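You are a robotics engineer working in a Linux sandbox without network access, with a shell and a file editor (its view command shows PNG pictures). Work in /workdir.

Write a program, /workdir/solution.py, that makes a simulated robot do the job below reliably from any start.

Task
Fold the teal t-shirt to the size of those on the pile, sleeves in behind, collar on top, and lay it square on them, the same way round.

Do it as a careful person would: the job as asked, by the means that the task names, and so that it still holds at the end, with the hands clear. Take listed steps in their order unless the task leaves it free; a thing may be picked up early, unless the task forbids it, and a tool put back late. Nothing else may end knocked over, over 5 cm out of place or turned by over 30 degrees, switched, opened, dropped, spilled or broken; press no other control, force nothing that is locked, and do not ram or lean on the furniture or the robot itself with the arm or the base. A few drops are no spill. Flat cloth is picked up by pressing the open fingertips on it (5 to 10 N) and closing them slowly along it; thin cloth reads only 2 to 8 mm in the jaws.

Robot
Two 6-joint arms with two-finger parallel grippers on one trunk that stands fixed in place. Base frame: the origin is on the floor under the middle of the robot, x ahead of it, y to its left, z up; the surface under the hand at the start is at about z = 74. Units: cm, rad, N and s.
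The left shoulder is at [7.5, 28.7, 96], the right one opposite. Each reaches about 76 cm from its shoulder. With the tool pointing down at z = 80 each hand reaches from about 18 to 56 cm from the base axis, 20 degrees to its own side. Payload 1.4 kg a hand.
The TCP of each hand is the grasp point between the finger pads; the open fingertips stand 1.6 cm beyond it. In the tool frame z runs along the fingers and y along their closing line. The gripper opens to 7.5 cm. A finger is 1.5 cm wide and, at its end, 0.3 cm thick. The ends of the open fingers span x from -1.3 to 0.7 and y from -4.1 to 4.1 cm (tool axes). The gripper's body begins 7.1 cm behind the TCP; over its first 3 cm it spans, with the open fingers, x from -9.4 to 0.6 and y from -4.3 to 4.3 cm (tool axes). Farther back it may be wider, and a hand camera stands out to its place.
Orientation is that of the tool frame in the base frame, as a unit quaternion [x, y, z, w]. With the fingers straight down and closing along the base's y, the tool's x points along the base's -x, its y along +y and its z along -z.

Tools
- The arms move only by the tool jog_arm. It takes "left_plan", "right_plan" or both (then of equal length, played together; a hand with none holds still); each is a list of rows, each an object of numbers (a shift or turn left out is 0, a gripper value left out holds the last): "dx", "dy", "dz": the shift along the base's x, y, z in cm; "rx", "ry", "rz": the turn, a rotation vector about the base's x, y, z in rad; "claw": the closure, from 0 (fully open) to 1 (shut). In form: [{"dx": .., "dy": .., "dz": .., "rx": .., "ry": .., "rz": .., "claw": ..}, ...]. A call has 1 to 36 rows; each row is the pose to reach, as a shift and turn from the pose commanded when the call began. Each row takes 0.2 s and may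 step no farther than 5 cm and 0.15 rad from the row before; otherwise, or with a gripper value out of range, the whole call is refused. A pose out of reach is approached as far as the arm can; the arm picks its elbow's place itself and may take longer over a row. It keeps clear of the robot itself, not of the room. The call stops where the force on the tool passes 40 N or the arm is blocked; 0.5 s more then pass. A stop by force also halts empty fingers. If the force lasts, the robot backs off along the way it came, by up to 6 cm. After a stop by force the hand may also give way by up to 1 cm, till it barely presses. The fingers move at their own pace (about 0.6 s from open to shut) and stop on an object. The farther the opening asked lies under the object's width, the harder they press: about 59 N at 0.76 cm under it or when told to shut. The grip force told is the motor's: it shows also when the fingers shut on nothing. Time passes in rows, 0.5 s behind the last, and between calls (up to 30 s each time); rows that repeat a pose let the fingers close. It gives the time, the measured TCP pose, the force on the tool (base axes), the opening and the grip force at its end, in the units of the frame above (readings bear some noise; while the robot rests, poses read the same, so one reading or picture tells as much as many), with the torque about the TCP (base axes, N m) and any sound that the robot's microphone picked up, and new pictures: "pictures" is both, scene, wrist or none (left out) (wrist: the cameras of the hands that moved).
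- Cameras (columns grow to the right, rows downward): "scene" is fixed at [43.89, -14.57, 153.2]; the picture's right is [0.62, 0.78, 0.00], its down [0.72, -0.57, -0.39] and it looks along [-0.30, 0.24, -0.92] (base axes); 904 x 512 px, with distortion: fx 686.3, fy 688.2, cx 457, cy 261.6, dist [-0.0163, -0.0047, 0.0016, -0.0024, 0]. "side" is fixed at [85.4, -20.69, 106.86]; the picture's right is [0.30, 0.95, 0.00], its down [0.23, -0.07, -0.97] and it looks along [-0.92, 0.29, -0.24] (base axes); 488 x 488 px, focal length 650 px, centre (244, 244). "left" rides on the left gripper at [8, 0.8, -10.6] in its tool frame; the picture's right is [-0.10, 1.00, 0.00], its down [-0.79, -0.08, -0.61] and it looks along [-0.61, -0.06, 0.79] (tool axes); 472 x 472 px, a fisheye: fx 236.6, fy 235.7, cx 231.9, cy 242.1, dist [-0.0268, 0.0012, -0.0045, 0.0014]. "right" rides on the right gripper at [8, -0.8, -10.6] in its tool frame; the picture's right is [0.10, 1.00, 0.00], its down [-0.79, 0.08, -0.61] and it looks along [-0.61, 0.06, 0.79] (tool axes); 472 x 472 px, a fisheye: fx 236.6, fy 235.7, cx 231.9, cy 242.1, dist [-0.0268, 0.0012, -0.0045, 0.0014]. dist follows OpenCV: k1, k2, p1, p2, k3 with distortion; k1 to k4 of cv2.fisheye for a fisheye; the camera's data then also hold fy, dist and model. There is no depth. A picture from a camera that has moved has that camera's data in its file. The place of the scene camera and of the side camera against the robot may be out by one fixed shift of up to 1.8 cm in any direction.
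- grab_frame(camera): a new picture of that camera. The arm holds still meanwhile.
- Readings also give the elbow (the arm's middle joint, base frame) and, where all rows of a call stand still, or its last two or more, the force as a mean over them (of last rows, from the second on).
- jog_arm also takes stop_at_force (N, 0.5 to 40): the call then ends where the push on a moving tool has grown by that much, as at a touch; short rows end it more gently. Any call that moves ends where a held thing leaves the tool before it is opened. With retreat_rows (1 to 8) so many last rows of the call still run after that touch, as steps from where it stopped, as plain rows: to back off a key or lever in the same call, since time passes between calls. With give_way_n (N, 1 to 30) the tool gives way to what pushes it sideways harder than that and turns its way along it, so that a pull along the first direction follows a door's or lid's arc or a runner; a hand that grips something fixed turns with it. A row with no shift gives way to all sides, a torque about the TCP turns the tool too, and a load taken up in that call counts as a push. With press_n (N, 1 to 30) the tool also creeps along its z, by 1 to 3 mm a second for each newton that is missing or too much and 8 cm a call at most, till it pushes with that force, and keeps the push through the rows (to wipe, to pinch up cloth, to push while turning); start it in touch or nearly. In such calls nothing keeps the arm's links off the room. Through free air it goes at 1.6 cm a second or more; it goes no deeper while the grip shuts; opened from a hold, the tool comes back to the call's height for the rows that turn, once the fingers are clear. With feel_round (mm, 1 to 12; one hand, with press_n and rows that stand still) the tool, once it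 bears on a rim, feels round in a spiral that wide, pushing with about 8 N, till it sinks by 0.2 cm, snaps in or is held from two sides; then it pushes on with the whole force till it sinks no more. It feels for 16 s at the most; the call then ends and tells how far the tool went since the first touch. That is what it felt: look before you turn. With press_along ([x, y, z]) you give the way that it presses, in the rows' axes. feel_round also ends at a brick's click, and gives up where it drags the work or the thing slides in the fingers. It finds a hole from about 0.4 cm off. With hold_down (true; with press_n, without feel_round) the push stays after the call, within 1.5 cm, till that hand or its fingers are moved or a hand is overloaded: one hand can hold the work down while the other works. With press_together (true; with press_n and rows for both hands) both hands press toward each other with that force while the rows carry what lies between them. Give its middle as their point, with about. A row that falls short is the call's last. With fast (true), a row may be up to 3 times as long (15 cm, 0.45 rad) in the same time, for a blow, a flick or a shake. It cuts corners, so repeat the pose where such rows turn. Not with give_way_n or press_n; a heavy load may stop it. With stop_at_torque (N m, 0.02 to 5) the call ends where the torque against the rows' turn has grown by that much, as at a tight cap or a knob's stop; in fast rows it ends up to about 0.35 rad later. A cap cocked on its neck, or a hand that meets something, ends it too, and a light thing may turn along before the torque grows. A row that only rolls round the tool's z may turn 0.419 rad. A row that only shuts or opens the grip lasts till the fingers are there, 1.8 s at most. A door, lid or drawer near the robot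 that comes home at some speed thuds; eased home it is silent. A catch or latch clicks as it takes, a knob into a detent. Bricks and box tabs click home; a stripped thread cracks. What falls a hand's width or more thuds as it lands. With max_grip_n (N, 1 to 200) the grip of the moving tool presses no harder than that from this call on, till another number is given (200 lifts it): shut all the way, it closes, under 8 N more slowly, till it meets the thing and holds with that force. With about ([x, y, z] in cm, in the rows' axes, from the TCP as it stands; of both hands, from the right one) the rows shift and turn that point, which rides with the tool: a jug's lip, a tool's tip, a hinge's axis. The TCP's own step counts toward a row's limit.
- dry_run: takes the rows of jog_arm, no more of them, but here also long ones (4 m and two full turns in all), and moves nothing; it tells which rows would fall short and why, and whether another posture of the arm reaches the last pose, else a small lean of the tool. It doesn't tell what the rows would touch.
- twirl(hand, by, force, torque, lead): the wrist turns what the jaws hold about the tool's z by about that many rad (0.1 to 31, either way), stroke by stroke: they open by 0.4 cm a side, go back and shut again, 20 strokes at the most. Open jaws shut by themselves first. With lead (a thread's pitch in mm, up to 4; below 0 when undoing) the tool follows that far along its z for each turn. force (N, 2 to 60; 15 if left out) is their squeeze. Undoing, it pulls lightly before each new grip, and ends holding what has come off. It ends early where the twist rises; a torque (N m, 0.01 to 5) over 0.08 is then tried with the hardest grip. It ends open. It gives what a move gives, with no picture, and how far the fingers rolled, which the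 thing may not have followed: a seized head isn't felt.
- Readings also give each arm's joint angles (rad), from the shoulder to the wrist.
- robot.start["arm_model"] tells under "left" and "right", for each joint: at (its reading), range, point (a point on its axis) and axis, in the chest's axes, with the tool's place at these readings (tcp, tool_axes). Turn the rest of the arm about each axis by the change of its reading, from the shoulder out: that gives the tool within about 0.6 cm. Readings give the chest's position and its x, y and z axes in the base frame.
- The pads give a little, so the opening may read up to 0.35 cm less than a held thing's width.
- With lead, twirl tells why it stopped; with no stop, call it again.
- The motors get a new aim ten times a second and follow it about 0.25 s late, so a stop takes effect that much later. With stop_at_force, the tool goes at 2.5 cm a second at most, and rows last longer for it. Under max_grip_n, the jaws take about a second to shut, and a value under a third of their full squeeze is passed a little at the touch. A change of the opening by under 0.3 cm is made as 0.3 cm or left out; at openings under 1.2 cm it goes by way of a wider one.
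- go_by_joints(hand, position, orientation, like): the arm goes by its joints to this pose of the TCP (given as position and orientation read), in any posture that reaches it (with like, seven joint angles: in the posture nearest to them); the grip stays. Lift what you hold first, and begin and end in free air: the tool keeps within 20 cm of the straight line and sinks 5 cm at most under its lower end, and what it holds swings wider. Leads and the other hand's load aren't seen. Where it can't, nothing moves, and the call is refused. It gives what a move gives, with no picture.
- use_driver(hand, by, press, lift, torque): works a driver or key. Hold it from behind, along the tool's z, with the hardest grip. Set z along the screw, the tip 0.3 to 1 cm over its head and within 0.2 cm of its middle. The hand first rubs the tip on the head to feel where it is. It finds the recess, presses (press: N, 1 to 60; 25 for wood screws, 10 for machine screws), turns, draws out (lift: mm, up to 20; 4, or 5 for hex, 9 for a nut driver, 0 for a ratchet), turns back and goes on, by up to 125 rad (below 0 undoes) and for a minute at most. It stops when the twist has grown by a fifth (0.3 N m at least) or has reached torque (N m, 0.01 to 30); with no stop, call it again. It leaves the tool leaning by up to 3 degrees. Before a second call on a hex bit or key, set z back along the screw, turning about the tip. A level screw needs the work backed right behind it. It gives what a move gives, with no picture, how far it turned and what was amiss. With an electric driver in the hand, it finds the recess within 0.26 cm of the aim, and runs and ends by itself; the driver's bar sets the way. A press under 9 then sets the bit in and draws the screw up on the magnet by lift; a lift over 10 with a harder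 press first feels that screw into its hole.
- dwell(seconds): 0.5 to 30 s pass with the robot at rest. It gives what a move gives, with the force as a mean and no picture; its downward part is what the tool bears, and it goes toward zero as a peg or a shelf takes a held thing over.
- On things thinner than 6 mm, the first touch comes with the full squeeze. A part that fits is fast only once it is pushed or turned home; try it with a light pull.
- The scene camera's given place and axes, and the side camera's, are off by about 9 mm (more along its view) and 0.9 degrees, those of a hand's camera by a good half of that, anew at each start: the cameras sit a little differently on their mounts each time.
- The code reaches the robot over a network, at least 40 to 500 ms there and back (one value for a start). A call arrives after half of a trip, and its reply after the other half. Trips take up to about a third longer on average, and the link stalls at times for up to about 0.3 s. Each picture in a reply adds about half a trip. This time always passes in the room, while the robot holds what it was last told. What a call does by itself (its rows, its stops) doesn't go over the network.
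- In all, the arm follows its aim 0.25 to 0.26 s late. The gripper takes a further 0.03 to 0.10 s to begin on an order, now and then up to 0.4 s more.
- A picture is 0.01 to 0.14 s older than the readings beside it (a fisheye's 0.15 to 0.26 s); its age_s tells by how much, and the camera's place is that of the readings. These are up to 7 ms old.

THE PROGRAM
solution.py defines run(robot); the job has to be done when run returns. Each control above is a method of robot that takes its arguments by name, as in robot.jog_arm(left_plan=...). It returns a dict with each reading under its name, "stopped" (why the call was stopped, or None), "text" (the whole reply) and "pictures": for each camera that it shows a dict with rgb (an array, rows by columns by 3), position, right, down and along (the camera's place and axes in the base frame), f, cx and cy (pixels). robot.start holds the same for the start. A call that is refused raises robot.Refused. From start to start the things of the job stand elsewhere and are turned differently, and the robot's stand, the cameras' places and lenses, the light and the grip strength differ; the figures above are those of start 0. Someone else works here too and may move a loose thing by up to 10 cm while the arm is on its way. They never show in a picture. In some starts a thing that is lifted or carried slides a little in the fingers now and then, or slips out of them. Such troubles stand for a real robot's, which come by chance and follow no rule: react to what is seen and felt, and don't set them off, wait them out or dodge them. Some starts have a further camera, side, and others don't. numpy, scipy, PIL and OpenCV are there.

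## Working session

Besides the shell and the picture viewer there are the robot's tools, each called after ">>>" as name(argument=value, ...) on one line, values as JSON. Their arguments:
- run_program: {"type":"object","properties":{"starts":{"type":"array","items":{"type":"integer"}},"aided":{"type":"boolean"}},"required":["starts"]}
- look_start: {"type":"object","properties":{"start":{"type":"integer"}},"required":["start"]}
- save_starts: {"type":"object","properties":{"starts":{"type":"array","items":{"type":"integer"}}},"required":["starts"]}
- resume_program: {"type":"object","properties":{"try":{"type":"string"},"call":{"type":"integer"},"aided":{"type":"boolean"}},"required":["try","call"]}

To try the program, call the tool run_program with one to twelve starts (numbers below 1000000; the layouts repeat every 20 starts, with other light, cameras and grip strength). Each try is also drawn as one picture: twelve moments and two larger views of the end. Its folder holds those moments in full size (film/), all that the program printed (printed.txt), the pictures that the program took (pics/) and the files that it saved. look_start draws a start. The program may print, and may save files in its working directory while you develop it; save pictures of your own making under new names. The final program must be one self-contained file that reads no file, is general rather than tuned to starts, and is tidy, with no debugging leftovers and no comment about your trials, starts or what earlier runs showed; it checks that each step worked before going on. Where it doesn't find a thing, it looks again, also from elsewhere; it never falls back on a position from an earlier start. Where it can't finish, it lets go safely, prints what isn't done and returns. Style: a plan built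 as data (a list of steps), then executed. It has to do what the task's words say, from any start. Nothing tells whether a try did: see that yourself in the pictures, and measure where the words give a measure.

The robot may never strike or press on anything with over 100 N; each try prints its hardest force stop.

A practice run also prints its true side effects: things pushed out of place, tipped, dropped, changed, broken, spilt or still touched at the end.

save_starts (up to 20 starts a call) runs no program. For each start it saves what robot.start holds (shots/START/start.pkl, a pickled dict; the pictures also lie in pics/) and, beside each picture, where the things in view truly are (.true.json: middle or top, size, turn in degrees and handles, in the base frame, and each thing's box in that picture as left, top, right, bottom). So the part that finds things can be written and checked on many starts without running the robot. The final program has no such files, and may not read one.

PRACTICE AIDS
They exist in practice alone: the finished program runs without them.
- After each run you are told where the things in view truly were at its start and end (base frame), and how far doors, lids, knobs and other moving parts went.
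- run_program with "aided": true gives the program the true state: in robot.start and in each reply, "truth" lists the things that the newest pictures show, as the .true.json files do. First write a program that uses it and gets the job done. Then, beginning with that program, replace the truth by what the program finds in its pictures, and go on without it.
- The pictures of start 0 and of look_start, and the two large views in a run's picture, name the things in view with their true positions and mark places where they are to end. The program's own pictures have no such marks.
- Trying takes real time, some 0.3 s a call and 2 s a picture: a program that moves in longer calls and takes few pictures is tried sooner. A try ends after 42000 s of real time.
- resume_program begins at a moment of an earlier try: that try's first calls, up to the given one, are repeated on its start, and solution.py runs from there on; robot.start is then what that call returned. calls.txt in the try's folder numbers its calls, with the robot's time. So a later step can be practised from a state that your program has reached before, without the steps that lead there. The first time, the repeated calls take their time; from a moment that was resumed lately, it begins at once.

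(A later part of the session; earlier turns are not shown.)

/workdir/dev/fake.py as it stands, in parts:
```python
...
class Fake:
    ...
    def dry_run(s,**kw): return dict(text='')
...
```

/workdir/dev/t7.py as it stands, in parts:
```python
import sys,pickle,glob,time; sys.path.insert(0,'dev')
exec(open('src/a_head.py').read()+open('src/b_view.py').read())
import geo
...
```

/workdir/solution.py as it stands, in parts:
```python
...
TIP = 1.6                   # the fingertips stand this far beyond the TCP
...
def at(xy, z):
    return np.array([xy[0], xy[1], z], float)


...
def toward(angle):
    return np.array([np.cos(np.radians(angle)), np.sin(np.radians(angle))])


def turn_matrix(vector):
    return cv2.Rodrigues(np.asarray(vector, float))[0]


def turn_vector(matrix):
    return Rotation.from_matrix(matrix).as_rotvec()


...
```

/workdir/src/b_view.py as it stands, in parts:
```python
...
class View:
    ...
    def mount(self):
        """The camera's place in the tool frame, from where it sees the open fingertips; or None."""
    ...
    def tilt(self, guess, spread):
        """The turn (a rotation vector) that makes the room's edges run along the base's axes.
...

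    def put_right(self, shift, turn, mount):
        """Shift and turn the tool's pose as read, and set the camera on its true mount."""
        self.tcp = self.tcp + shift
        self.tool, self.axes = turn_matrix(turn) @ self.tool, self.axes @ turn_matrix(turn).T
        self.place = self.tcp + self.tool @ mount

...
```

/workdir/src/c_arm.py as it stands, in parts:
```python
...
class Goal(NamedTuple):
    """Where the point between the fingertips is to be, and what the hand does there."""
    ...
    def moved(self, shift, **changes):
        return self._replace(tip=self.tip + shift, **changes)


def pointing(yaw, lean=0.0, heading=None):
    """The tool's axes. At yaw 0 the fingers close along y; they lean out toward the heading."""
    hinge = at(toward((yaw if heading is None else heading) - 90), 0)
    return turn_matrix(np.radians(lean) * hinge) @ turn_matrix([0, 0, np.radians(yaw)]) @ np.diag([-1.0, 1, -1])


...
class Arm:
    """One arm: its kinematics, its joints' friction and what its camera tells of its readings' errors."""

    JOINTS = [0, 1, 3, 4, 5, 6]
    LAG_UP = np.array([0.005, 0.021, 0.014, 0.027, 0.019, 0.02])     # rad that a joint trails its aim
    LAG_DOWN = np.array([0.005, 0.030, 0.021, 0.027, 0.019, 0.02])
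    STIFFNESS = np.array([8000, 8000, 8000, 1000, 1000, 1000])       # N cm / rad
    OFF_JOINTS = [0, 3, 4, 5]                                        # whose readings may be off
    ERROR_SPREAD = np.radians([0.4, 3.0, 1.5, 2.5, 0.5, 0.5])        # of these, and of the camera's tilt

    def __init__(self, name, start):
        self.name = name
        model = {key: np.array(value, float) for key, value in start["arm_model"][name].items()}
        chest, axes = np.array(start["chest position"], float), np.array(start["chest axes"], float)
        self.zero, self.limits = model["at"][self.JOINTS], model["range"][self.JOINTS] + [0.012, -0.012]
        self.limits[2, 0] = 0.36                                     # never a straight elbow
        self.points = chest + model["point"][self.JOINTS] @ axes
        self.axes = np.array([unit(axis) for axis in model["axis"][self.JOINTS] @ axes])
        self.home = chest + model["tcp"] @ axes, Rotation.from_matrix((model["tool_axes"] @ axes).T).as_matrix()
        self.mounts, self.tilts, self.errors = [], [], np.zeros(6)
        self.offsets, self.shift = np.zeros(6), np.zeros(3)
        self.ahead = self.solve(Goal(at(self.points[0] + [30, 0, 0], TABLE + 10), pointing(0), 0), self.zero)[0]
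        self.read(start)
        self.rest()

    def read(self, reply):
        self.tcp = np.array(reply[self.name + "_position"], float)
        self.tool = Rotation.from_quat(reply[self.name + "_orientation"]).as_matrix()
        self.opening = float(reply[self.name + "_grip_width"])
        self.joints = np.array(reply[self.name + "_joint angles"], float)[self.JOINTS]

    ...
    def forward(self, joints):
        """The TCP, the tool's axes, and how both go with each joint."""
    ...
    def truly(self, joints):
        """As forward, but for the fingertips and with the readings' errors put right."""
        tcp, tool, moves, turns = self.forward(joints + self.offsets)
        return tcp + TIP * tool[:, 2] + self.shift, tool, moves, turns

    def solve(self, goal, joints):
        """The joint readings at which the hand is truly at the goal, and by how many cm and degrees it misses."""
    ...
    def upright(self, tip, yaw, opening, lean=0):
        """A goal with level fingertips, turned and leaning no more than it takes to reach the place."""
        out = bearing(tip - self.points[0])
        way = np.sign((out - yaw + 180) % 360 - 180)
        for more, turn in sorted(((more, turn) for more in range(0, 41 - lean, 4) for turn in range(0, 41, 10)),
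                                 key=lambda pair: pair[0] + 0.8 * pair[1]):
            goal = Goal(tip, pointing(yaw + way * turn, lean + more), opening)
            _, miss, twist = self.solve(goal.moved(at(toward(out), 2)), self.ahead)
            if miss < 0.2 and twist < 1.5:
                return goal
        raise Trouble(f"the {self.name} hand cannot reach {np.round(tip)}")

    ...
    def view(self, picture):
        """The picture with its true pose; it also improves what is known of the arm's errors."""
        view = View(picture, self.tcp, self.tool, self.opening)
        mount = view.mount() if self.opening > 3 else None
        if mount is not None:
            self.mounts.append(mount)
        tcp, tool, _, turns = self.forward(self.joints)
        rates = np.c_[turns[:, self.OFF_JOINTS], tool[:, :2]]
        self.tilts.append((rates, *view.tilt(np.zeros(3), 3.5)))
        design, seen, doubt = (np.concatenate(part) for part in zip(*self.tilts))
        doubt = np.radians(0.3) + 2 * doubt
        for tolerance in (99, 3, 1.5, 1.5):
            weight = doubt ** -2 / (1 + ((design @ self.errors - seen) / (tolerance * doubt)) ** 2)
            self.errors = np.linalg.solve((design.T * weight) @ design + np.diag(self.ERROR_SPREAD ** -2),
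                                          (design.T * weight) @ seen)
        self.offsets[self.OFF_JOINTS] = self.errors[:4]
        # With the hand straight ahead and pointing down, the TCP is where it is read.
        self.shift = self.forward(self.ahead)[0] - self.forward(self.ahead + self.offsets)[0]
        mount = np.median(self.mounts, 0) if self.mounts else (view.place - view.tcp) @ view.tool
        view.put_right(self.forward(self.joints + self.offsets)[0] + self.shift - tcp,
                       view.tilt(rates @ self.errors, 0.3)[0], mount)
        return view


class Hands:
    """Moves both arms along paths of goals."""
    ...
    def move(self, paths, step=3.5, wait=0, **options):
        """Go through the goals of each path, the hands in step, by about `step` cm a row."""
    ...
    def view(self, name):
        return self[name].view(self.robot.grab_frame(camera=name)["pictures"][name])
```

View /workdir/view/a.jpg

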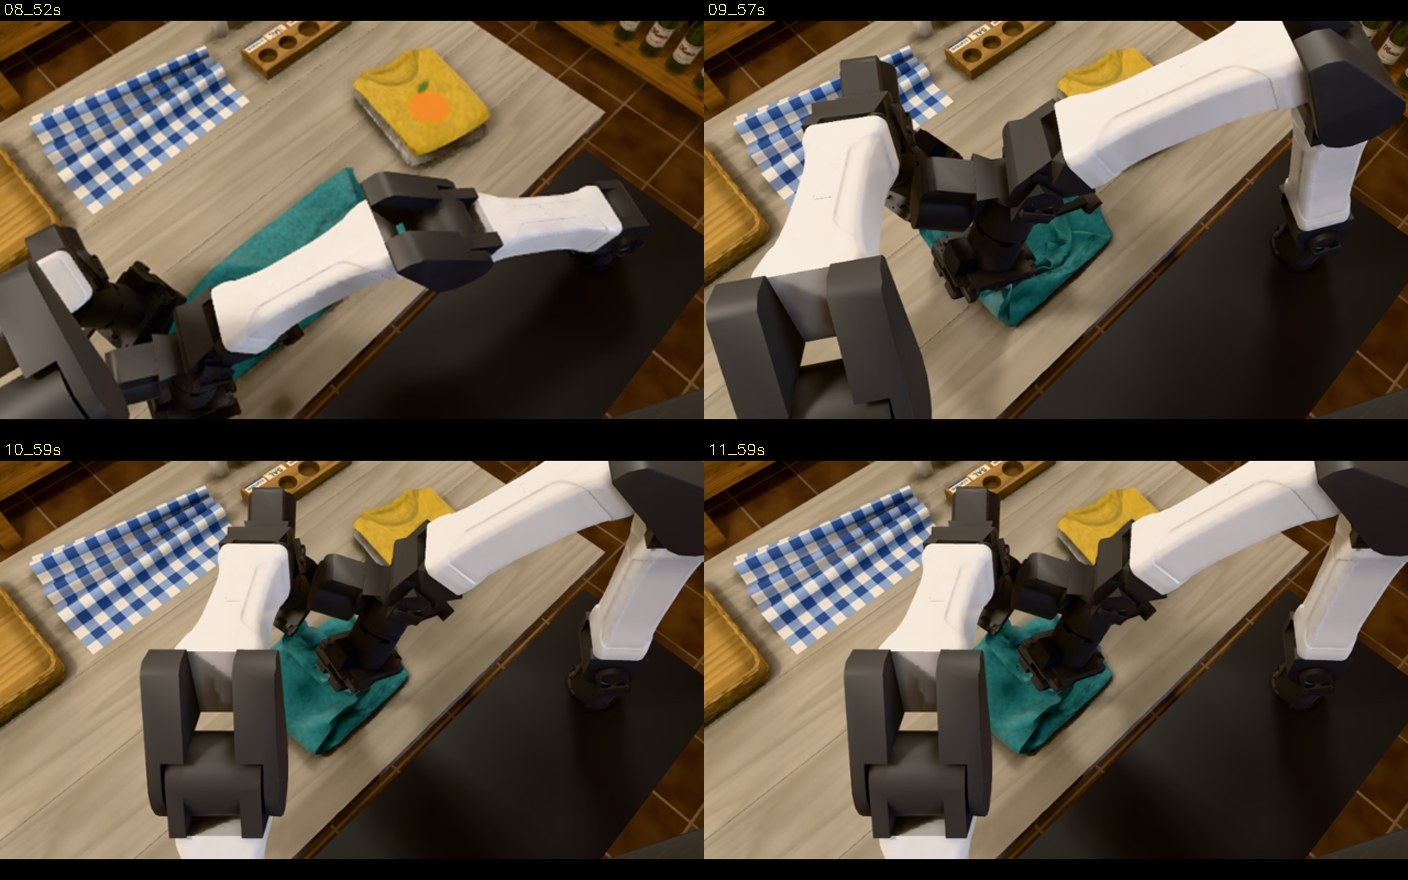

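```bash
cd /workdir; python - <<'E'
s=open('src/c_arm.py').read()
s=s.replace('''        self.offsets, self.shift = np.zeros(6), np.zeros(3)
''','')
s=s.replace('''        """As forward, but for the fingertips and with the readings' errors put right."""
        tcp, tool, moves, turns = self.forward(joints + self.offsets)
        return tcp + TIP * tool[:, 2] + self.shift, tool, moves, turns
''','''        """As forward, but for the fingertips and with the error of the tool's turn put right."""
        tcp, tool, moves, turns = self.forward(joints)
        tool = turn_matrix(turns[:, self.OFF_JOINTS] @ self.errors[:4]) @ tool
        return tcp + TIP * tool[:, 2], tool, moves, turns
''')
s=s.replace('''        self.offsets[self.OFF_JOINTS] = self.errors[:4]
        # With the hand straight ahead and pointing down, the TCP is where it is read.
        self.shift = self.forward(self.ahead)[0] - self.forward(self.ahead + self.offsets)[0]
''','')
s=s.replace('''        view.put_right(self.forward(self.joints + self.offsets)[0] + self.shift - tcp,
                       view.tilt(rates @ self.errors, 0.3)[0], mount)''','''        view.put_right(view.tilt(rates @ self.errors, 0.3)[0], mount)''')
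s=s.replace("        tcp, tool, _, turns = self.forward(self.joints)\n        rates","        _, tool, _, turns = self.forward(self.joints)\n        rates")
s=s.replace('''            _, miss, twist = self.solve(goal.moved(at(toward(out), 2)), self.ahead)
            if miss < 0.2 and twist < 1.5:''','''            joints, miss, twist = self.solve(goal, self.ahead)
            if miss < 0.2 and twist < 1.5 and joints[2] > self.BENT:''')
s=s.replace('''    OFF_JOINTS = [''','''    BENT = 1.05                                                      # rad; a straighter elbow is not accurate
    OFF_JOINTS = [''')
open('src/c_arm.py','w').write(s)
s=open('src/b_view.py').read()
s=s.replace('''    def put_right(self, shift, turn, mount):
        """Shift and turn the tool's pose as read, and set the camera on its true mount."""
        self.tcp = self.tcp + shift
''','''    def put_right(self, turn, mount):
        """Turn the tool's pose as read, and set the camera on its true mount."""
''')
open('src/b_view.py','w').write(s)
E
cat > dev/e5.py <<'E'

import os,pickle
def run(robot):
    H=Hands(robot); k=int(os.getcwd().split('start')[-1]); out=[]
    H.move({'left':[Goal(np.array([42.,28,88]),pointing(-40,15),4)],'right':[Goal(np.array([30.,-5,88]),pointing(70,25),4)]},step=4.5)
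    xf=(23,27)[k%2]
    Ls=[(y,l,h) for y in ((-90,-60),(-30,0))[k//2] for l,h in ((0,y),(20,y),(30,y),(40,y),(30,-50),(35,-85),(45,-70))]
    Rs=[(y,l,h) for y in (60,75,90,105) for l,h in ((25,y),(35,y),(45,y),(30,45),(40,60))]
    parts=np.linspace(0,1,10); ys=23-37*parts; zs=74.3+3*parts+13*(1-np.abs(2*parts-1)**1.5)
    for a in Ls:
        for b in Rs:
            plans={}
            for h,o,x in (('left',a,xf+16.5),('right',b,xf+2.5)):
                R=pointing(*o); p0,R0=H[h].aim
                plans[h+'_plan']=[dict(zip(('dx','dy','dz','rx','ry','rz'),map(float,(*(np.array([x,y,z])-TIP*R[:,2]-p0),*turn_vector(R@R0.T))))) for y,z in zip(ys,zs)]
            try: t=robot.dry_run(**plans)['text']
            except robot.Refused as e: t='REFUSED'+str(e)
            out.append((xf,a,b,t))
    pickle.dump(out,open('dry.pkl','wb'))
E
cat src/[a-c]_*.py dev/e5.py > solution.py; python -c "import solution"
```

```text
(no output)
```

>>> run_program(starts=[0,1,2,3], aided=true)

```text
start 0: the program ran to its end; ended at 49 s after 281 calls; force stops 0; side effects: none; picture: runs/008_start0/film.png
truly, at the start (base frame, cm): teal t-shirt middle [39.4, 2.7, 75.2], its own corners (two of the hem, then the upper outer ends) [[42.2, 21.0, 75.1], [38.6, 17.2, 74.2], [52.2, 10.7, 74.9], [43.3, -6.2, 74.6]], the middle of its top edge [45.2, -14.0, 74.2], 47% lying open; folded yellow t-shirt middle [45.3, -38.8, 77.1], turned -102.0 degrees; folded white t-shirt middle [45.1, -38.8, 75.0], turned -104.0 degrees
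truly, at the end (base frame, cm): teal t-shirt middle [39.4, 2.7, 75.2], its own corners (two of the hem, then the upper outer ends) [[42.2, 21.0, 75.1], [38.6, 17.2, 74.2], [52.2, 10.7, 74.9], [43.3, -6.2, 74.6]], the middle of its top edge [45.2, -14.0, 74.2], 47% lying open; folded white t-shirt middle [45.1, -38.8, 75.0], turned -104.0 degrees; folded yellow t-shirt middle [45.3, -38.8, 77.1], turned -102.0 degrees; bread basket middle [79.0, 34.0, 76.0], turned 90.0 degrees

start 1: the program ran to its end; ended at 38 s after 281 calls; force stops 0; side effects: none; picture: runs/008_start1/film.png
truly, at the start (base frame, cm): teal t-shirt middle [35.4, 1.2, 75.2], its own corners (two of the hem, then the upper outer ends) [[38.2, 19.5, 75.1], [34.6, 15.7, 74.2], [48.2, 9.2, 74.9], [39.3, -7.7, 74.6]], the middle of its top edge [41.2, -15.5, 74.2], 47% lying open; folded yellow t-shirt middle [37.7, -45.8, 77.1], turned -79.0 degrees; folded white t-shirt middle [37.7, -44.8, 75.0], turned -81.0 degrees; wooden cruet stand middle [68.6, -39.0, 75.3], turned 90.0 degrees
truly, at the end (base frame, cm): teal t-shirt middle [35.4, 1.2, 75.2], its own corners (two of the hem, then the upper outer ends) [[38.2, 19.5, 75.1], [34.6, 15.7, 74.2], [48.2, 9.2, 74.9], [39.3, -7.7, 74.6]], the middle of its top edge [41.2, -15.5, 74.2], 47% lying open; bread basket middle [74.0, 29.0, 76.0], turned 90.0 degrees; folded yellow t-shirt middle [37.7, -45.8, 77.1], turned -79.0 degrees; folded white t-shirt middle [37.7, -44.8, 75.0], turned -81.0 degrees

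start 2: the program ran to its end; ended at 73 s after 281 calls; force stops 0; side effects: none; picture: runs/008_start2/film.png
truly, at the start (base frame, cm): teal t-shirt middle [46.5, -1.5, 75.2], its own corners (two of the hem, then the upper outer ends) [[50.9, 16.5, 75.1], [46.9, 13.0, 74.2], [59.9, 5.4, 74.8], [49.7, -10.7, 74.6]], the middle of its top edge [50.9, -18.7, 74.2], 47% lying open; folded yellow t-shirt middle [42.2, -40.6, 77.1], turned -84.0 degrees; folded white t-shirt middle [42.2, -39.9, 75.0], turned -87.0 degrees
truly, at the end (base frame, cm): teal t-shirt middle [46.5, -1.5, 75.2], its own corners (two of the hem, then the upper outer ends) [[50.9, 16.5, 75.1], [46.9, 13.0, 74.2], [59.9, 5.4, 74.8], [49.7, -10.7, 74.6]], the middle of its top edge [50.9, -18.7, 74.2], 47% lying open; folded yellow t-shirt middle [42.2, -40.6, 77.1], turned -84.0 degrees; folded white t-shirt middle [42.2, -39.9, 75.0], turned -87.0 degrees; bread basket middle [84.0, 29.0, 76.0], turned 90.0 degrees

start 3: the program ran to its end; ended at 22 s after 281 calls; force stops 0; side effects: none; picture: runs/008_start3/film.png
truly, at the start (base frame, cm): teal t-shirt middle [42.8, 2.5, 75.2], its own corners (two of the hem, then the upper outer ends) [[45.0, 20.9, 75.1], [41.5, 16.9, 74.2], [55.3, 11.0, 74.8], [47.0, -6.3, 74.6]], the middle of its top edge [49.2, -14.0, 74.2], 46% lying open; folded yellow t-shirt middle [48.0, -37.9, 77.1], turned -122.0 degrees; folded white t-shirt middle [47.8, -37.1, 75.0], turned -124.0 degrees
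truly, at the end (base frame, cm): teal t-shirt middle [42.8, 2.5, 75.2], its own corners (two of the hem, then the upper outer ends) [[45.0, 20.9, 75.1], [41.5, 16.9, 74.2], [55.3, 11.0, 74.8], [47.0, -6.3, 74.6]], the middle of its top edge [49.2, -14.0, 74.2], 46% lying open; folded white t-shirt middle [47.8, -37.1, 75.0], turned -124.0 degrees; folded yellow t-shirt middle [48.0, -37.9, 77.1], turned -122.0 degrees; bread basket middle [79.0, 34.0, 76.0], turned 90.0 degrees
```

```bash
cd /workdir; ls; ls src dev runs | head -120; wc -l src/* dev/*.py
```

```text
__pycache__
dev
pics
runs
shots
solution.py
src
start0
view
dev:
build.sh
e1.py
e2.py
e3.py
e4.py
e5.py
fake.py
fit1.py
fit2.py
geo.py
harness.py
kin.py
lg.sh
lib.py
load.py
looks.py
manh.py
maps.py
mont.py
notes.py
o1.py
o2.py
ov.py
r1.py
t1.py
t10.py
t2.py
t3.py
t4.py
t5.py
t6.py
t7.py
t8.py
t9.py
tile.py
u1.py
u2.py
u3.py
u4.py
u5.py
u6.py
variants.py

runs:
002_start1
003_start18
004_start16
004_start18
005_start118
005_start138
005_start158
005_start178
005_start18
005_start198
005_start218
005_start238
005_start38
005_start58
005_start78
005_start98
006_start0
006_start1
006_start2
006_start3
006_start4
006_start5
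006_start6
006_start7
007_start244
007_start260
007_start281
007_start303
007_start326
007_start348
007_start369
007_start390
007_start411
007_start433
007_start455
007_start477
008_start0
008_start1
008_start2
008_start3

src:
a_head.py
b_view.py
c_arm.py
d_shape.py
e_job.py
    46 src/a_head.py
   142 src/b_view.py
   203 src/c_arm.py
   130 src/d_shape.py
   229 src/e_job.py
    15 dev/e1.py
    18 dev/e2.py
    88 dev/e3.py
    37 dev/e4.py
    19 dev/e5.py
    57 dev/fake.py
    18 dev/fit1.py
    26 dev/fit2.py
    35 dev/geo.py
    58 dev/harness.py
    43 dev/kin.py
    93 dev/lib.py
    22 dev/load.py
    13 dev/looks.py
    57 dev/manh.py
    13 dev/maps.py
    20 dev/mont.py
     6 dev/notes.py
    10 dev/o1.py
     8 dev/o2.py
    13 dev/ov.py
    19 dev/r1.py
    11 dev/t1.py
    14 dev/t10.py
    27 dev/t2.py
    31 dev/t3.py
    19 dev/t4.py
    29 dev/t5.py
    23 dev/t6.py
    17 dev/t7.py
    22 dev/t8.py
    47 dev/t9.py
     9 dev/tile.py
    16 dev/u1.py
    17 dev/u2.py
     9 dev/u3.py
    15 dev/u4.py
    17 dev/u5.py
    17 dev/u6.py
    13 dev/variants.py
  1791 total
```

```bash
cd /workdir; cat src/a_head.py src/b_view.py src/c_arm.py
```

```text
"""Fold the teal t-shirt and lay it on the pile.

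Lengths are in cm in the robot's base frame, angles in degrees unless noted.
"""
from typing import NamedTuple

import cv2
import numpy as np
from scipy.optimize import least_squares
from scipy.spatial import cKDTree
from scipy.spatial.transform import Rotation

HANDS = ("left", "right")
TABLE = 74.0                # height of the table top
OPEN = 7.5                  # widest opening of a gripper
TIP = 1.6                   # the fingertips stand this far beyond the TCP


class Trouble(Exception):
    """A step did not work."""


def unit(vector):
    return np.asarray(vector, float) / np.linalg.norm(vector)


def at(xy, z):
    return np.array([xy[0], xy[1], z], float)


def bearing(vector):
    return float(np.degrees(np.arctan2(vector[1], vector[0])))


def toward(angle):
    return np.array([np.cos(np.radians(angle)), np.sin(np.radians(angle))])


def turn_matrix(vector):
    return cv2.Rodrigues(np.asarray(vector, float))[0]


def turn_vector(matrix):
    return Rotation.from_matrix(matrix).as_rotvec()


# ------------------------------------------------------------------ cameras

MAP_ORIGIN = np.array([8.0, -66.0])     # the table as a picture from above:
MAP_SIZE = (300, 460)                   # columns run along x, rows along y
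MAP_SCALE = 4.0                         # pixels per cm
MAP_XY = MAP_ORIGIN + np.stack(np.meshgrid(*map(np.arange, MAP_SIZE)), -1) / MAP_SCALE


def tealness(rgb):
    """Over 1 on the teal shirt."""
    red, green, blue = np.moveaxis(rgb.astype(np.float32), -1, 0)
    return np.where(blue < 1.35 * green + 5, (green - red) / (green + red + 30) / 0.085, 0)


def yellowness(rgb):
    """Over 1 on the top shirt of the pile, but not on its print."""
    red, green, blue = np.moveaxis(rgb.astype(np.float32), -1, 0)
    return np.where((red > 0.9 * green) & (green > 0.64 * red), (green - blue) / (green + blue + 40) / 0.22, 0)


class View:
    """A picture of a hand's fisheye camera, with the tool's pose as it was read."""

    def __init__(self, picture, tcp, tool, opening):
        self.rgb = np.asarray(picture["rgb"])
        self.focal = np.array([picture["f"], picture.get("fy", picture["f"])])
        self.centre = np.array([picture["cx"], picture["cy"]])
        self.dist = np.asarray(picture["dist"], float)
        self.axes = np.array([picture[name] for name in ("right", "down", "along")], float)
        self.place = np.array(picture["position"], float)
        self.tcp, self.tool, self.opening = tcp, tool, opening
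        self.edges, self.lengths = self.room_edges()

    def stretch(self, angle):
        return 1 + sum(k * angle ** (2 * i + 2) for i, k in enumerate(self.dist[:4]))

    def pixels(self, points):
        local = (points - self.place) @ self.axes.T
        radius = np.hypot(local[..., 0], local[..., 1]) + 1e-9
        angle = np.minimum(np.arctan2(radius, local[..., 2]), 1.4)
        return self.centre + self.focal * local[..., :2] * (angle * self.stretch(angle) / radius)[..., None]

    def rays(self, pixels):
        flat = (pixels - self.centre) / self.focal
        radius = np.linalg.norm(flat, axis=-1, keepdims=True) + 1e-9
        angle = radius
        for _ in range(5):
            angle = radius / self.stretch(angle)
        return np.concatenate([flat / radius * np.sin(angle), np.cos(angle)], -1) @ self.axes

    def clear(self, rays, margin=0.35):
        """Which rays lie in the picture's circle and pass by the hand's own gripper."""
        local, eye = rays @ self.tool, (self.place - self.tcp) @ self.tool
        reach = eye[0] / np.maximum(-local[..., 0], 1e-3)
        side, depth = np.abs(eye[1] + reach * local[..., 1]), eye[2] + reach * local[..., 2]
        shut = (OPEN - self.opening) / 2
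        outer = np.interp(depth, [-9.0, -8.8, -6.5, -4.8, -0.5, 2.3], [1.8, 4.2, 6.6, 6.6, 4.9, 4.2])
        inner = np.interp(depth, [-5.9, -5.7, 0.0, 2.3], [-9.0, 2.5, 3.4, 3.9])
        hidden = ((depth < 2.3 + margin) & (side > inner - shut - margin)
                  & (side < outer - shut * (depth > -6.5) + margin))
        return ~hidden & (rays @ self.axes[2] > np.cos(1.06))

    def fingertip(self, guess):
        """The pixel of the dark finger's point near a guessed pixel."""
        column, row = np.round(guess).astype(int)
        patch = cv2.GaussianBlur(self.rgb[row - 26:row + 40, column - 26:column + 27, 1], (0, 0), 0.6)
        patch = cv2.resize(patch, None, fx=3, fy=3, interpolation=cv2.INTER_CUBIC).astype(float)
        dark, light = np.percentile(patch[-30:], 15), np.percentile(patch[:90], 30)
        count, labels = cv2.connectedComponents((patch <= dark + 0.4 * abs(light - dark)).astype(np.uint8))
        rows, columns = np.nonzero(labels == 1 + np.bincount(labels[-1], minlength=count)[1:].argmax())
        point = [columns[rows < rows.min() + 6].mean(), rows.min()]
        return np.array([column - 26, row - 26]) + (np.array(point) - 1) / 3

    def mount(self):
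        """The camera's place in the tool frame, from where it sees the open fingertips; or None."""
        half = self.opening / 2 + 0.15
        tips = self.tcp + np.array([[0.65, -half, TIP], [0.65, half, TIP]]) @ self.tool.T
        rays = self.rays(np.array([self.fingertip(guess) for guess in self.pixels(tips)]))
        across = [np.eye(3) - np.outer(ray, ray) for ray in rays]
        place = np.linalg.solve(across[0] + across[1], across[0] @ tips[0] + across[1] @ tips[1])
        if np.linalg.norm(across[0] @ (tips[0] - place)) > 0.09 or np.linalg.norm(place - self.place) > 2.2:
            return None
        return (place - self.tcp) @ self.tool

    def room_edges(self):
        """Rays to both ends of the straight edges that belong to neither gripper nor shirts."""
        grey = cv2.GaussianBlur(cv2.cvtColor(self.rgb, cv2.COLOR_RGB2GRAY).astype(np.float32), (0, 0), 0.9)
        found = cv2.createLineSegmentDetector(cv2.LSD_REFINE_STD, 1.0).detect(np.uint8(np.sqrt(grey * 255)))[0]
        ends = np.zeros((0, 2, 2)) if found is None else found.reshape(-1, 2, 2).astype(float)
        length = np.linalg.norm(ends[:, 0] - ends[:, 1], axis=1)
        middle = ends.mean(1)
        cloth = cv2.dilate(np.uint8(tealness(cv2.blur(self.rgb, (5, 5))) > 2), np.ones((15, 15)))
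        column, row = np.clip(middle.astype(int), 0, np.array(grey.shape[::-1]) - 1).T
        keep = (length > 9) & self.clear(self.rays(middle), 1.2) & (cloth[row, column] == 0)
        return self.rays(ends[keep]), length[keep]

    def tilt(self, guess, spread):
        """The turn (a rotation vector) that makes the room's edges run along the base's axes.

        It is sought within about `spread` degrees of the guess. Also gives how well it is known.
        """
        normals = np.cross(self.edges[:, 0], self.edges[:, 1])
        normals /= np.linalg.norm(normals, axis=1, keepdims=True)
        middles = self.edges.sum(1) / np.linalg.norm(self.edges.sum(1), axis=1, keepdims=True)
        lever = np.sqrt(np.maximum(1 - middles ** 2, 0.05))
        noise = (np.radians(0.25) + 0.25 / self.lengths)[:, None]
        prior = np.radians(spread) ** -2

        steps = np.radians(spread) * np.linspace(-2.1, 2.1, 13)
        trials = np.stack(np.meshgrid(steps, steps, steps), -1).reshape(-1, 3)
        miss = np.abs(normals @ Rotation.from_rotvec(guess + trials).as_matrix().transpose(0, 2, 1)) / lever
        votes = np.exp(-(miss.min(2) / (noise[:, 0] + np.radians(0.8))) ** 2) @ self.lengths
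        turn = guess + trials[np.argmax((votes + 1) * (1 - 0.02 * prior * (trials ** 2).sum(1)))]

        for slack in np.radians([1.0, 0.7, 0.5, 0.3, 0.15, 0, 0, 0]):
            turned = normals @ turn_matrix(turn).T
            miss = turned / lever
            weight = (noise + slack) ** -2 / (1 + (miss / (1.5 * (noise + slack))) ** 2) ** 2
            weight *= np.abs(miss) == np.abs(miss).min(1, keepdims=True)
            hessian, slope = prior * np.eye(3), prior * (turn - guess)
            for axis in range(3):
                rate = np.cross(turned, np.eye(3)[axis]) / lever[:, [axis]]
                hessian += (rate * weight[:, [axis]]).T @ rate
                slope += rate.T @ (weight[:, axis] * miss[:, axis])
            turn = turn - np.linalg.solve(hessian, slope)
        return turn, np.sqrt(np.diag(np.linalg.inv(hessian)))

    def put_right(self, turn, mount):
        """Turn the tool's pose as read, and set the camera on its true mount."""
        self.tool, self.axes = turn_matrix(turn) @ self.tool, self.axes @ turn_matrix(turn).T
        self.place = self.tcp + self.tool @ mount

    def from_above(self, height):
        """The map's colours as if all lay at this height, and which of its pixels are in sight."""
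        points = np.dstack([MAP_XY, np.full(MAP_XY.shape[:2], height)])
        pixels = self.pixels(points).astype(np.float32)
        rays = (points - self.place) / np.linalg.norm(points - self.place, axis=-1, keepdims=True)
        inside = (pixels > 1).all(-1) & (pixels < np.array(self.rgb.shape[1::-1]) - 2).all(-1)
        colours = cv2.remap(self.rgb, pixels[..., 0], pixels[..., 1], cv2.INTER_LINEAR)
        return colours, inside & self.clear(rays)


# ------------------------------------------------------------------ arms

class Goal(NamedTuple):
    """Where the point between the fingertips is to be, and what the hand does there."""
    tip: np.ndarray
    tool: np.ndarray
    opening: float
    push: float = 0.0       # N, downward

    def moved(self, shift, **changes):
        return self._replace(tip=self.tip + shift, **changes)


def pointing(yaw, lean=0.0, heading=None):
    """The tool's axes. At yaw 0 the fingers close along y; they lean out toward the heading."""
    hinge = at(toward((yaw if heading is None else heading) - 90), 0)
    return turn_matrix(np.radians(lean) * hinge) @ turn_matrix([0, 0, np.radians(yaw)]) @ np.diag([-1.0, 1, -1])


def between(first, second, part):
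    turn = turn_matrix(part * turn_vector(second.tool @ first.tool.T))
    return Goal(first.tip + part * (second.tip - first.tip), turn @ first.tool,
                second.opening, first.push + part * (second.push - first.push))


class Arm:
    """One arm: its kinematics, its joints' friction and what its camera tells of its readings' errors."""

    JOINTS = [0, 1, 3, 4, 5, 6]
    LAG_UP = np.array([0.005, 0.021, 0.014, 0.027, 0.019, 0.02])     # rad that a joint trails its aim
    LAG_DOWN = np.array([0.005, 0.030, 0.021, 0.027, 0.019, 0.02])
    STIFFNESS = np.array([8000, 8000, 8000, 1000, 1000, 1000])       # N cm / rad
    BENT = 1.05                                                      # rad; a straighter elbow is not accurate
    OFF_JOINTS = [0, 3, 4, 5]                                        # whose readings may be off
    ERROR_SPREAD = np.radians([0.4, 3.0, 1.5, 2.5, 0.5, 0.5])        # of these, and of the camera's tilt

    def __init__(self, name, start):
        self.name = name
        model = {key: np.array(value, float) for key, value in start["arm_model"][name].items()}
        chest, axes = np.array(start["chest position"], float), np.array(start["chest axes"], float)
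        self.zero, self.limits = model["at"][self.JOINTS], model["range"][self.JOINTS] + [0.012, -0.012]
        self.limits[2, 0] = 0.36                                     # never a straight elbow
        self.points = chest + model["point"][self.JOINTS] @ axes
        self.axes = np.array([unit(axis) for axis in model["axis"][self.JOINTS] @ axes])
        self.home = chest + model["tcp"] @ axes, Rotation.from_matrix((model["tool_axes"] @ axes).T).as_matrix()
        self.mounts, self.tilts, self.errors = [], [], np.zeros(6)
        self.ahead = self.solve(Goal(at(self.points[0] + [30, 0, 0], TABLE + 10), pointing(0), 0), self.zero)[0]
        self.read(start)
        self.rest()

    def read(self, reply):
        self.tcp = np.array(reply[self.name + "_position"], float)
        self.tool = Rotation.from_quat(reply[self.name + "_orientation"]).as_matrix()
        self.opening = float(reply[self.name + "_grip_width"])
        self.joints = np.array(reply[self.name + "_joint angles"], float)[self.JOINTS]

    def rest(self):
        """Take it that the arm aims at where it stands."""
        self.aim, self.lag = (self.tcp, self.tool), np.zeros(6)
        self.goal = Goal(*self.truly(self.joints)[:2], 0.0 if self.opening < 1 else self.opening)

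    def forward(self, joints):
        """The TCP, the tool's axes, and how both go with each joint."""
        turn, shift, points, axes = np.eye(3), np.zeros(3), [], []
        for point, axis, angle in zip(self.points, self.axes, joints - self.zero):
            points.append(turn @ point + shift)
            axes.append(turn @ axis)
            turn = turn @ turn_matrix(axis * angle)
            shift = points[-1] - turn @ point
        tcp = turn @ self.home[0] + shift
        return tcp, turn @ self.home[1], np.cross(axes, tcp - points).T, np.array(axes).T

    def truly(self, joints):
        """As forward, but for the fingertips and with the error of the tool's turn put right."""
        tcp, tool, moves, turns = self.forward(joints)
        tool = turn_matrix(turns[:, self.OFF_JOINTS] @ self.errors[:4]) @ tool
        return tcp + TIP * tool[:, 2], tool, moves, turns

    def solve(self, goal, joints):
        """The joint readings at which the hand is truly at the goal, and by how many cm and degrees it misses."""
        low, high = self.limits[:, 0] + self.LAG_DOWN, self.limits[:, 1] - self.LAG_UP
        for _ in range(40):
            tip, tool, moves, turns = self.truly(joints)
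            miss = np.r_[goal.tip - tip, 5 * turn_vector(goal.tool @ tool.T)]
            rates = np.vstack([moves, 5 * turns])
            step = np.linalg.solve(rates.T @ rates + 0.3 * np.eye(6), rates.T @ miss)
            rates[:, ((joints <= low) & (step < 0)) | ((joints >= high) & (step > 0))] = 0
            step = np.linalg.solve(rates.T @ rates + 0.3 * np.eye(6), rates.T @ miss)
            joints = np.clip(joints + step * min(1, 0.3 / (np.abs(step).max() + 1e-9)), low, high)
            if np.abs(step).max() < 3e-4:
                break
        return joints, np.linalg.norm(miss[:3]), np.degrees(np.linalg.norm(miss[3:]) / 5)

    def upright(self, tip, yaw, opening, lean=0):
        """A goal with level fingertips, turned and leaning no more than it takes to reach the place."""
        out = bearing(tip - self.points[0])
        way = np.sign((out - yaw + 180) % 360 - 180)
        for more, turn in sorted(((more, turn) for more in range(0, 41 - lean, 4) for turn in range(0, 41, 10)),
                                 key=lambda pair: pair[0] + 0.8 * pair[1]):
            goal = Goal(tip, pointing(yaw + way * turn, lean + more), opening)
            joints, miss, twist = self.solve(goal, self.ahead)
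            if miss < 0.2 and twist < 1.5 and joints[2] > self.BENT:
                return goal
        raise Trouble(f"the {self.name} hand cannot reach {np.round(tip)}")

    def aims(self, goals):
        """The poses to command, so that the soft, sticking joints bring the hand through these goals."""
        joints = moved = self.joints
        result = []
        for goal in goals:
            joints = self.solve(goal, joints)[0]
            going = np.abs(joints - moved) > 0.003
            self.lag = np.where(going, np.where(joints > moved, self.LAG_UP, -self.LAG_DOWN), self.lag)
            moved = np.where(going, joints, moved)
            press = -goal.push * self.forward(joints)[2][2] / self.STIFFNESS
            result.append(self.forward(np.clip(joints + self.lag + press, *self.limits.T))[:2])
        return result

    def view(self, picture):
        """The picture with its true pose; it also improves what is known of the arm's errors."""
        view = View(picture, self.tcp, self.tool, self.opening)
        mount = view.mount() if self.opening > 3 else None
        if mount is not None:
            self.mounts.append(mount)
        _, tool, _, turns = self.forward(self.joints)
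        rates = np.c_[turns[:, self.OFF_JOINTS], tool[:, :2]]
        self.tilts.append((rates, *view.tilt(np.zeros(3), 3.5)))
        design, seen, doubt = (np.concatenate(part) for part in zip(*self.tilts))
        doubt = np.radians(0.3) + 2 * doubt
        for tolerance in (99, 3, 1.5, 1.5):
            weight = doubt ** -2 / (1 + ((design @ self.errors - seen) / (tolerance * doubt)) ** 2)
            self.errors = np.linalg.solve((design.T * weight) @ design + np.diag(self.ERROR_SPREAD ** -2),
                                          (design.T * weight) @ seen)
        mount = np.median(self.mounts, 0) if self.mounts else (view.place - view.tcp) @ view.tool
        view.put_right(view.tilt(rates @ self.errors, 0.3)[0], mount)
        return view


class Hands:
    """Moves both arms along paths of goals."""

    def __init__(self, robot):
        self.robot = robot
        self.arms = {name: Arm(name, robot.start) for name in HANDS}

    def __getitem__(self, name):
        return self.arms[name]

    def move(self, paths, step=3.5, wait=0, **options):
        """Go through the goals of each path, the hands in step, by about `step` cm a row."""
        fine = {name: [] for name in paths}
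        last = {name: self[name].goal for name in paths}
        for goals in zip(*paths.values()):
            count = max(max(np.linalg.norm(goal.tip - last[name].tip) / step,
                            np.linalg.norm(turn_vector(goal.tool @ last[name].tool.T)) / 0.115, 1)
                        for name, goal in zip(paths, goals))
            count = int(np.ceil(count - 0.05))
            for name, goal in zip(paths, goals):
                fine[name] += [between(last[name], goal, (i + 1) / count) for i in range(count)]
                last[name] = goal
        rows = self.rows({name: goals + goals[-1:] * wait for name, goals in fine.items()})
        for first in range(0, len(rows), 36):
            self.jog(rows[first:first + 36], options)
        for name in paths:
            self[name].goal = last[name]

    def rows(self, paths):
        """Rows of (TCP, tool, opening) for each hand, with no step longer than the robot takes."""
        last, rows = {name: self[name].aim for name in paths}, []
        for index, aims in enumerate(zip(*[self[name].aims(goals) for name, goals in paths.items()])):
            steps = {name: (tcp - last[name][0], turn_vector(tool @ last[name][1].T))
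                     for name, (tcp, tool) in zip(paths, aims)}
            count = 1 + int(max(max(np.linalg.norm(shift) / 4.95, np.linalg.norm(turn) / 0.147)
                                for shift, turn in steps.values()))
            for part in np.arange(1, count + 1) / count:
                rows.append({name: (last[name][0] + part * shift, turn_matrix(part * turn) @ last[name][1],
                                    paths[name][index].opening) for name, (shift, turn) in steps.items()})
            last = dict(zip(paths, aims))
        return rows

    def jog(self, rows, options):
        plans = {}
        for name in rows[0]:
            tcp, tool = self[name].aim
            plans[name + "_plan"] = [
                dict(zip(("dx", "dy", "dz", "rx", "ry", "rz", "claw"), map(float, (
                    *(row[name][0] - tcp), *turn_vector(row[name][1] @ tool.T),
                    np.clip(1 - row[name][2] / OPEN, 0, 1))))) for row in rows]
        reply = self.robot.jog_arm(**plans, **options)
        for arm in self.arms.values():
            arm.read(reply)
        cut_short = reply["stopped"] or next((line for line in reply["text"].splitlines() if "approached as far" in line), None)
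        for name in rows[0]:
            self[name].aim = rows[-1][name][:2]
            if cut_short:
                self[name].rest()
        if cut_short:
            raise Trouble("a move was cut short: " + cut_short)

    def view(self, name):
        return self[name].view(self.robot.grab_frame(camera=name)["pictures"][name])
```

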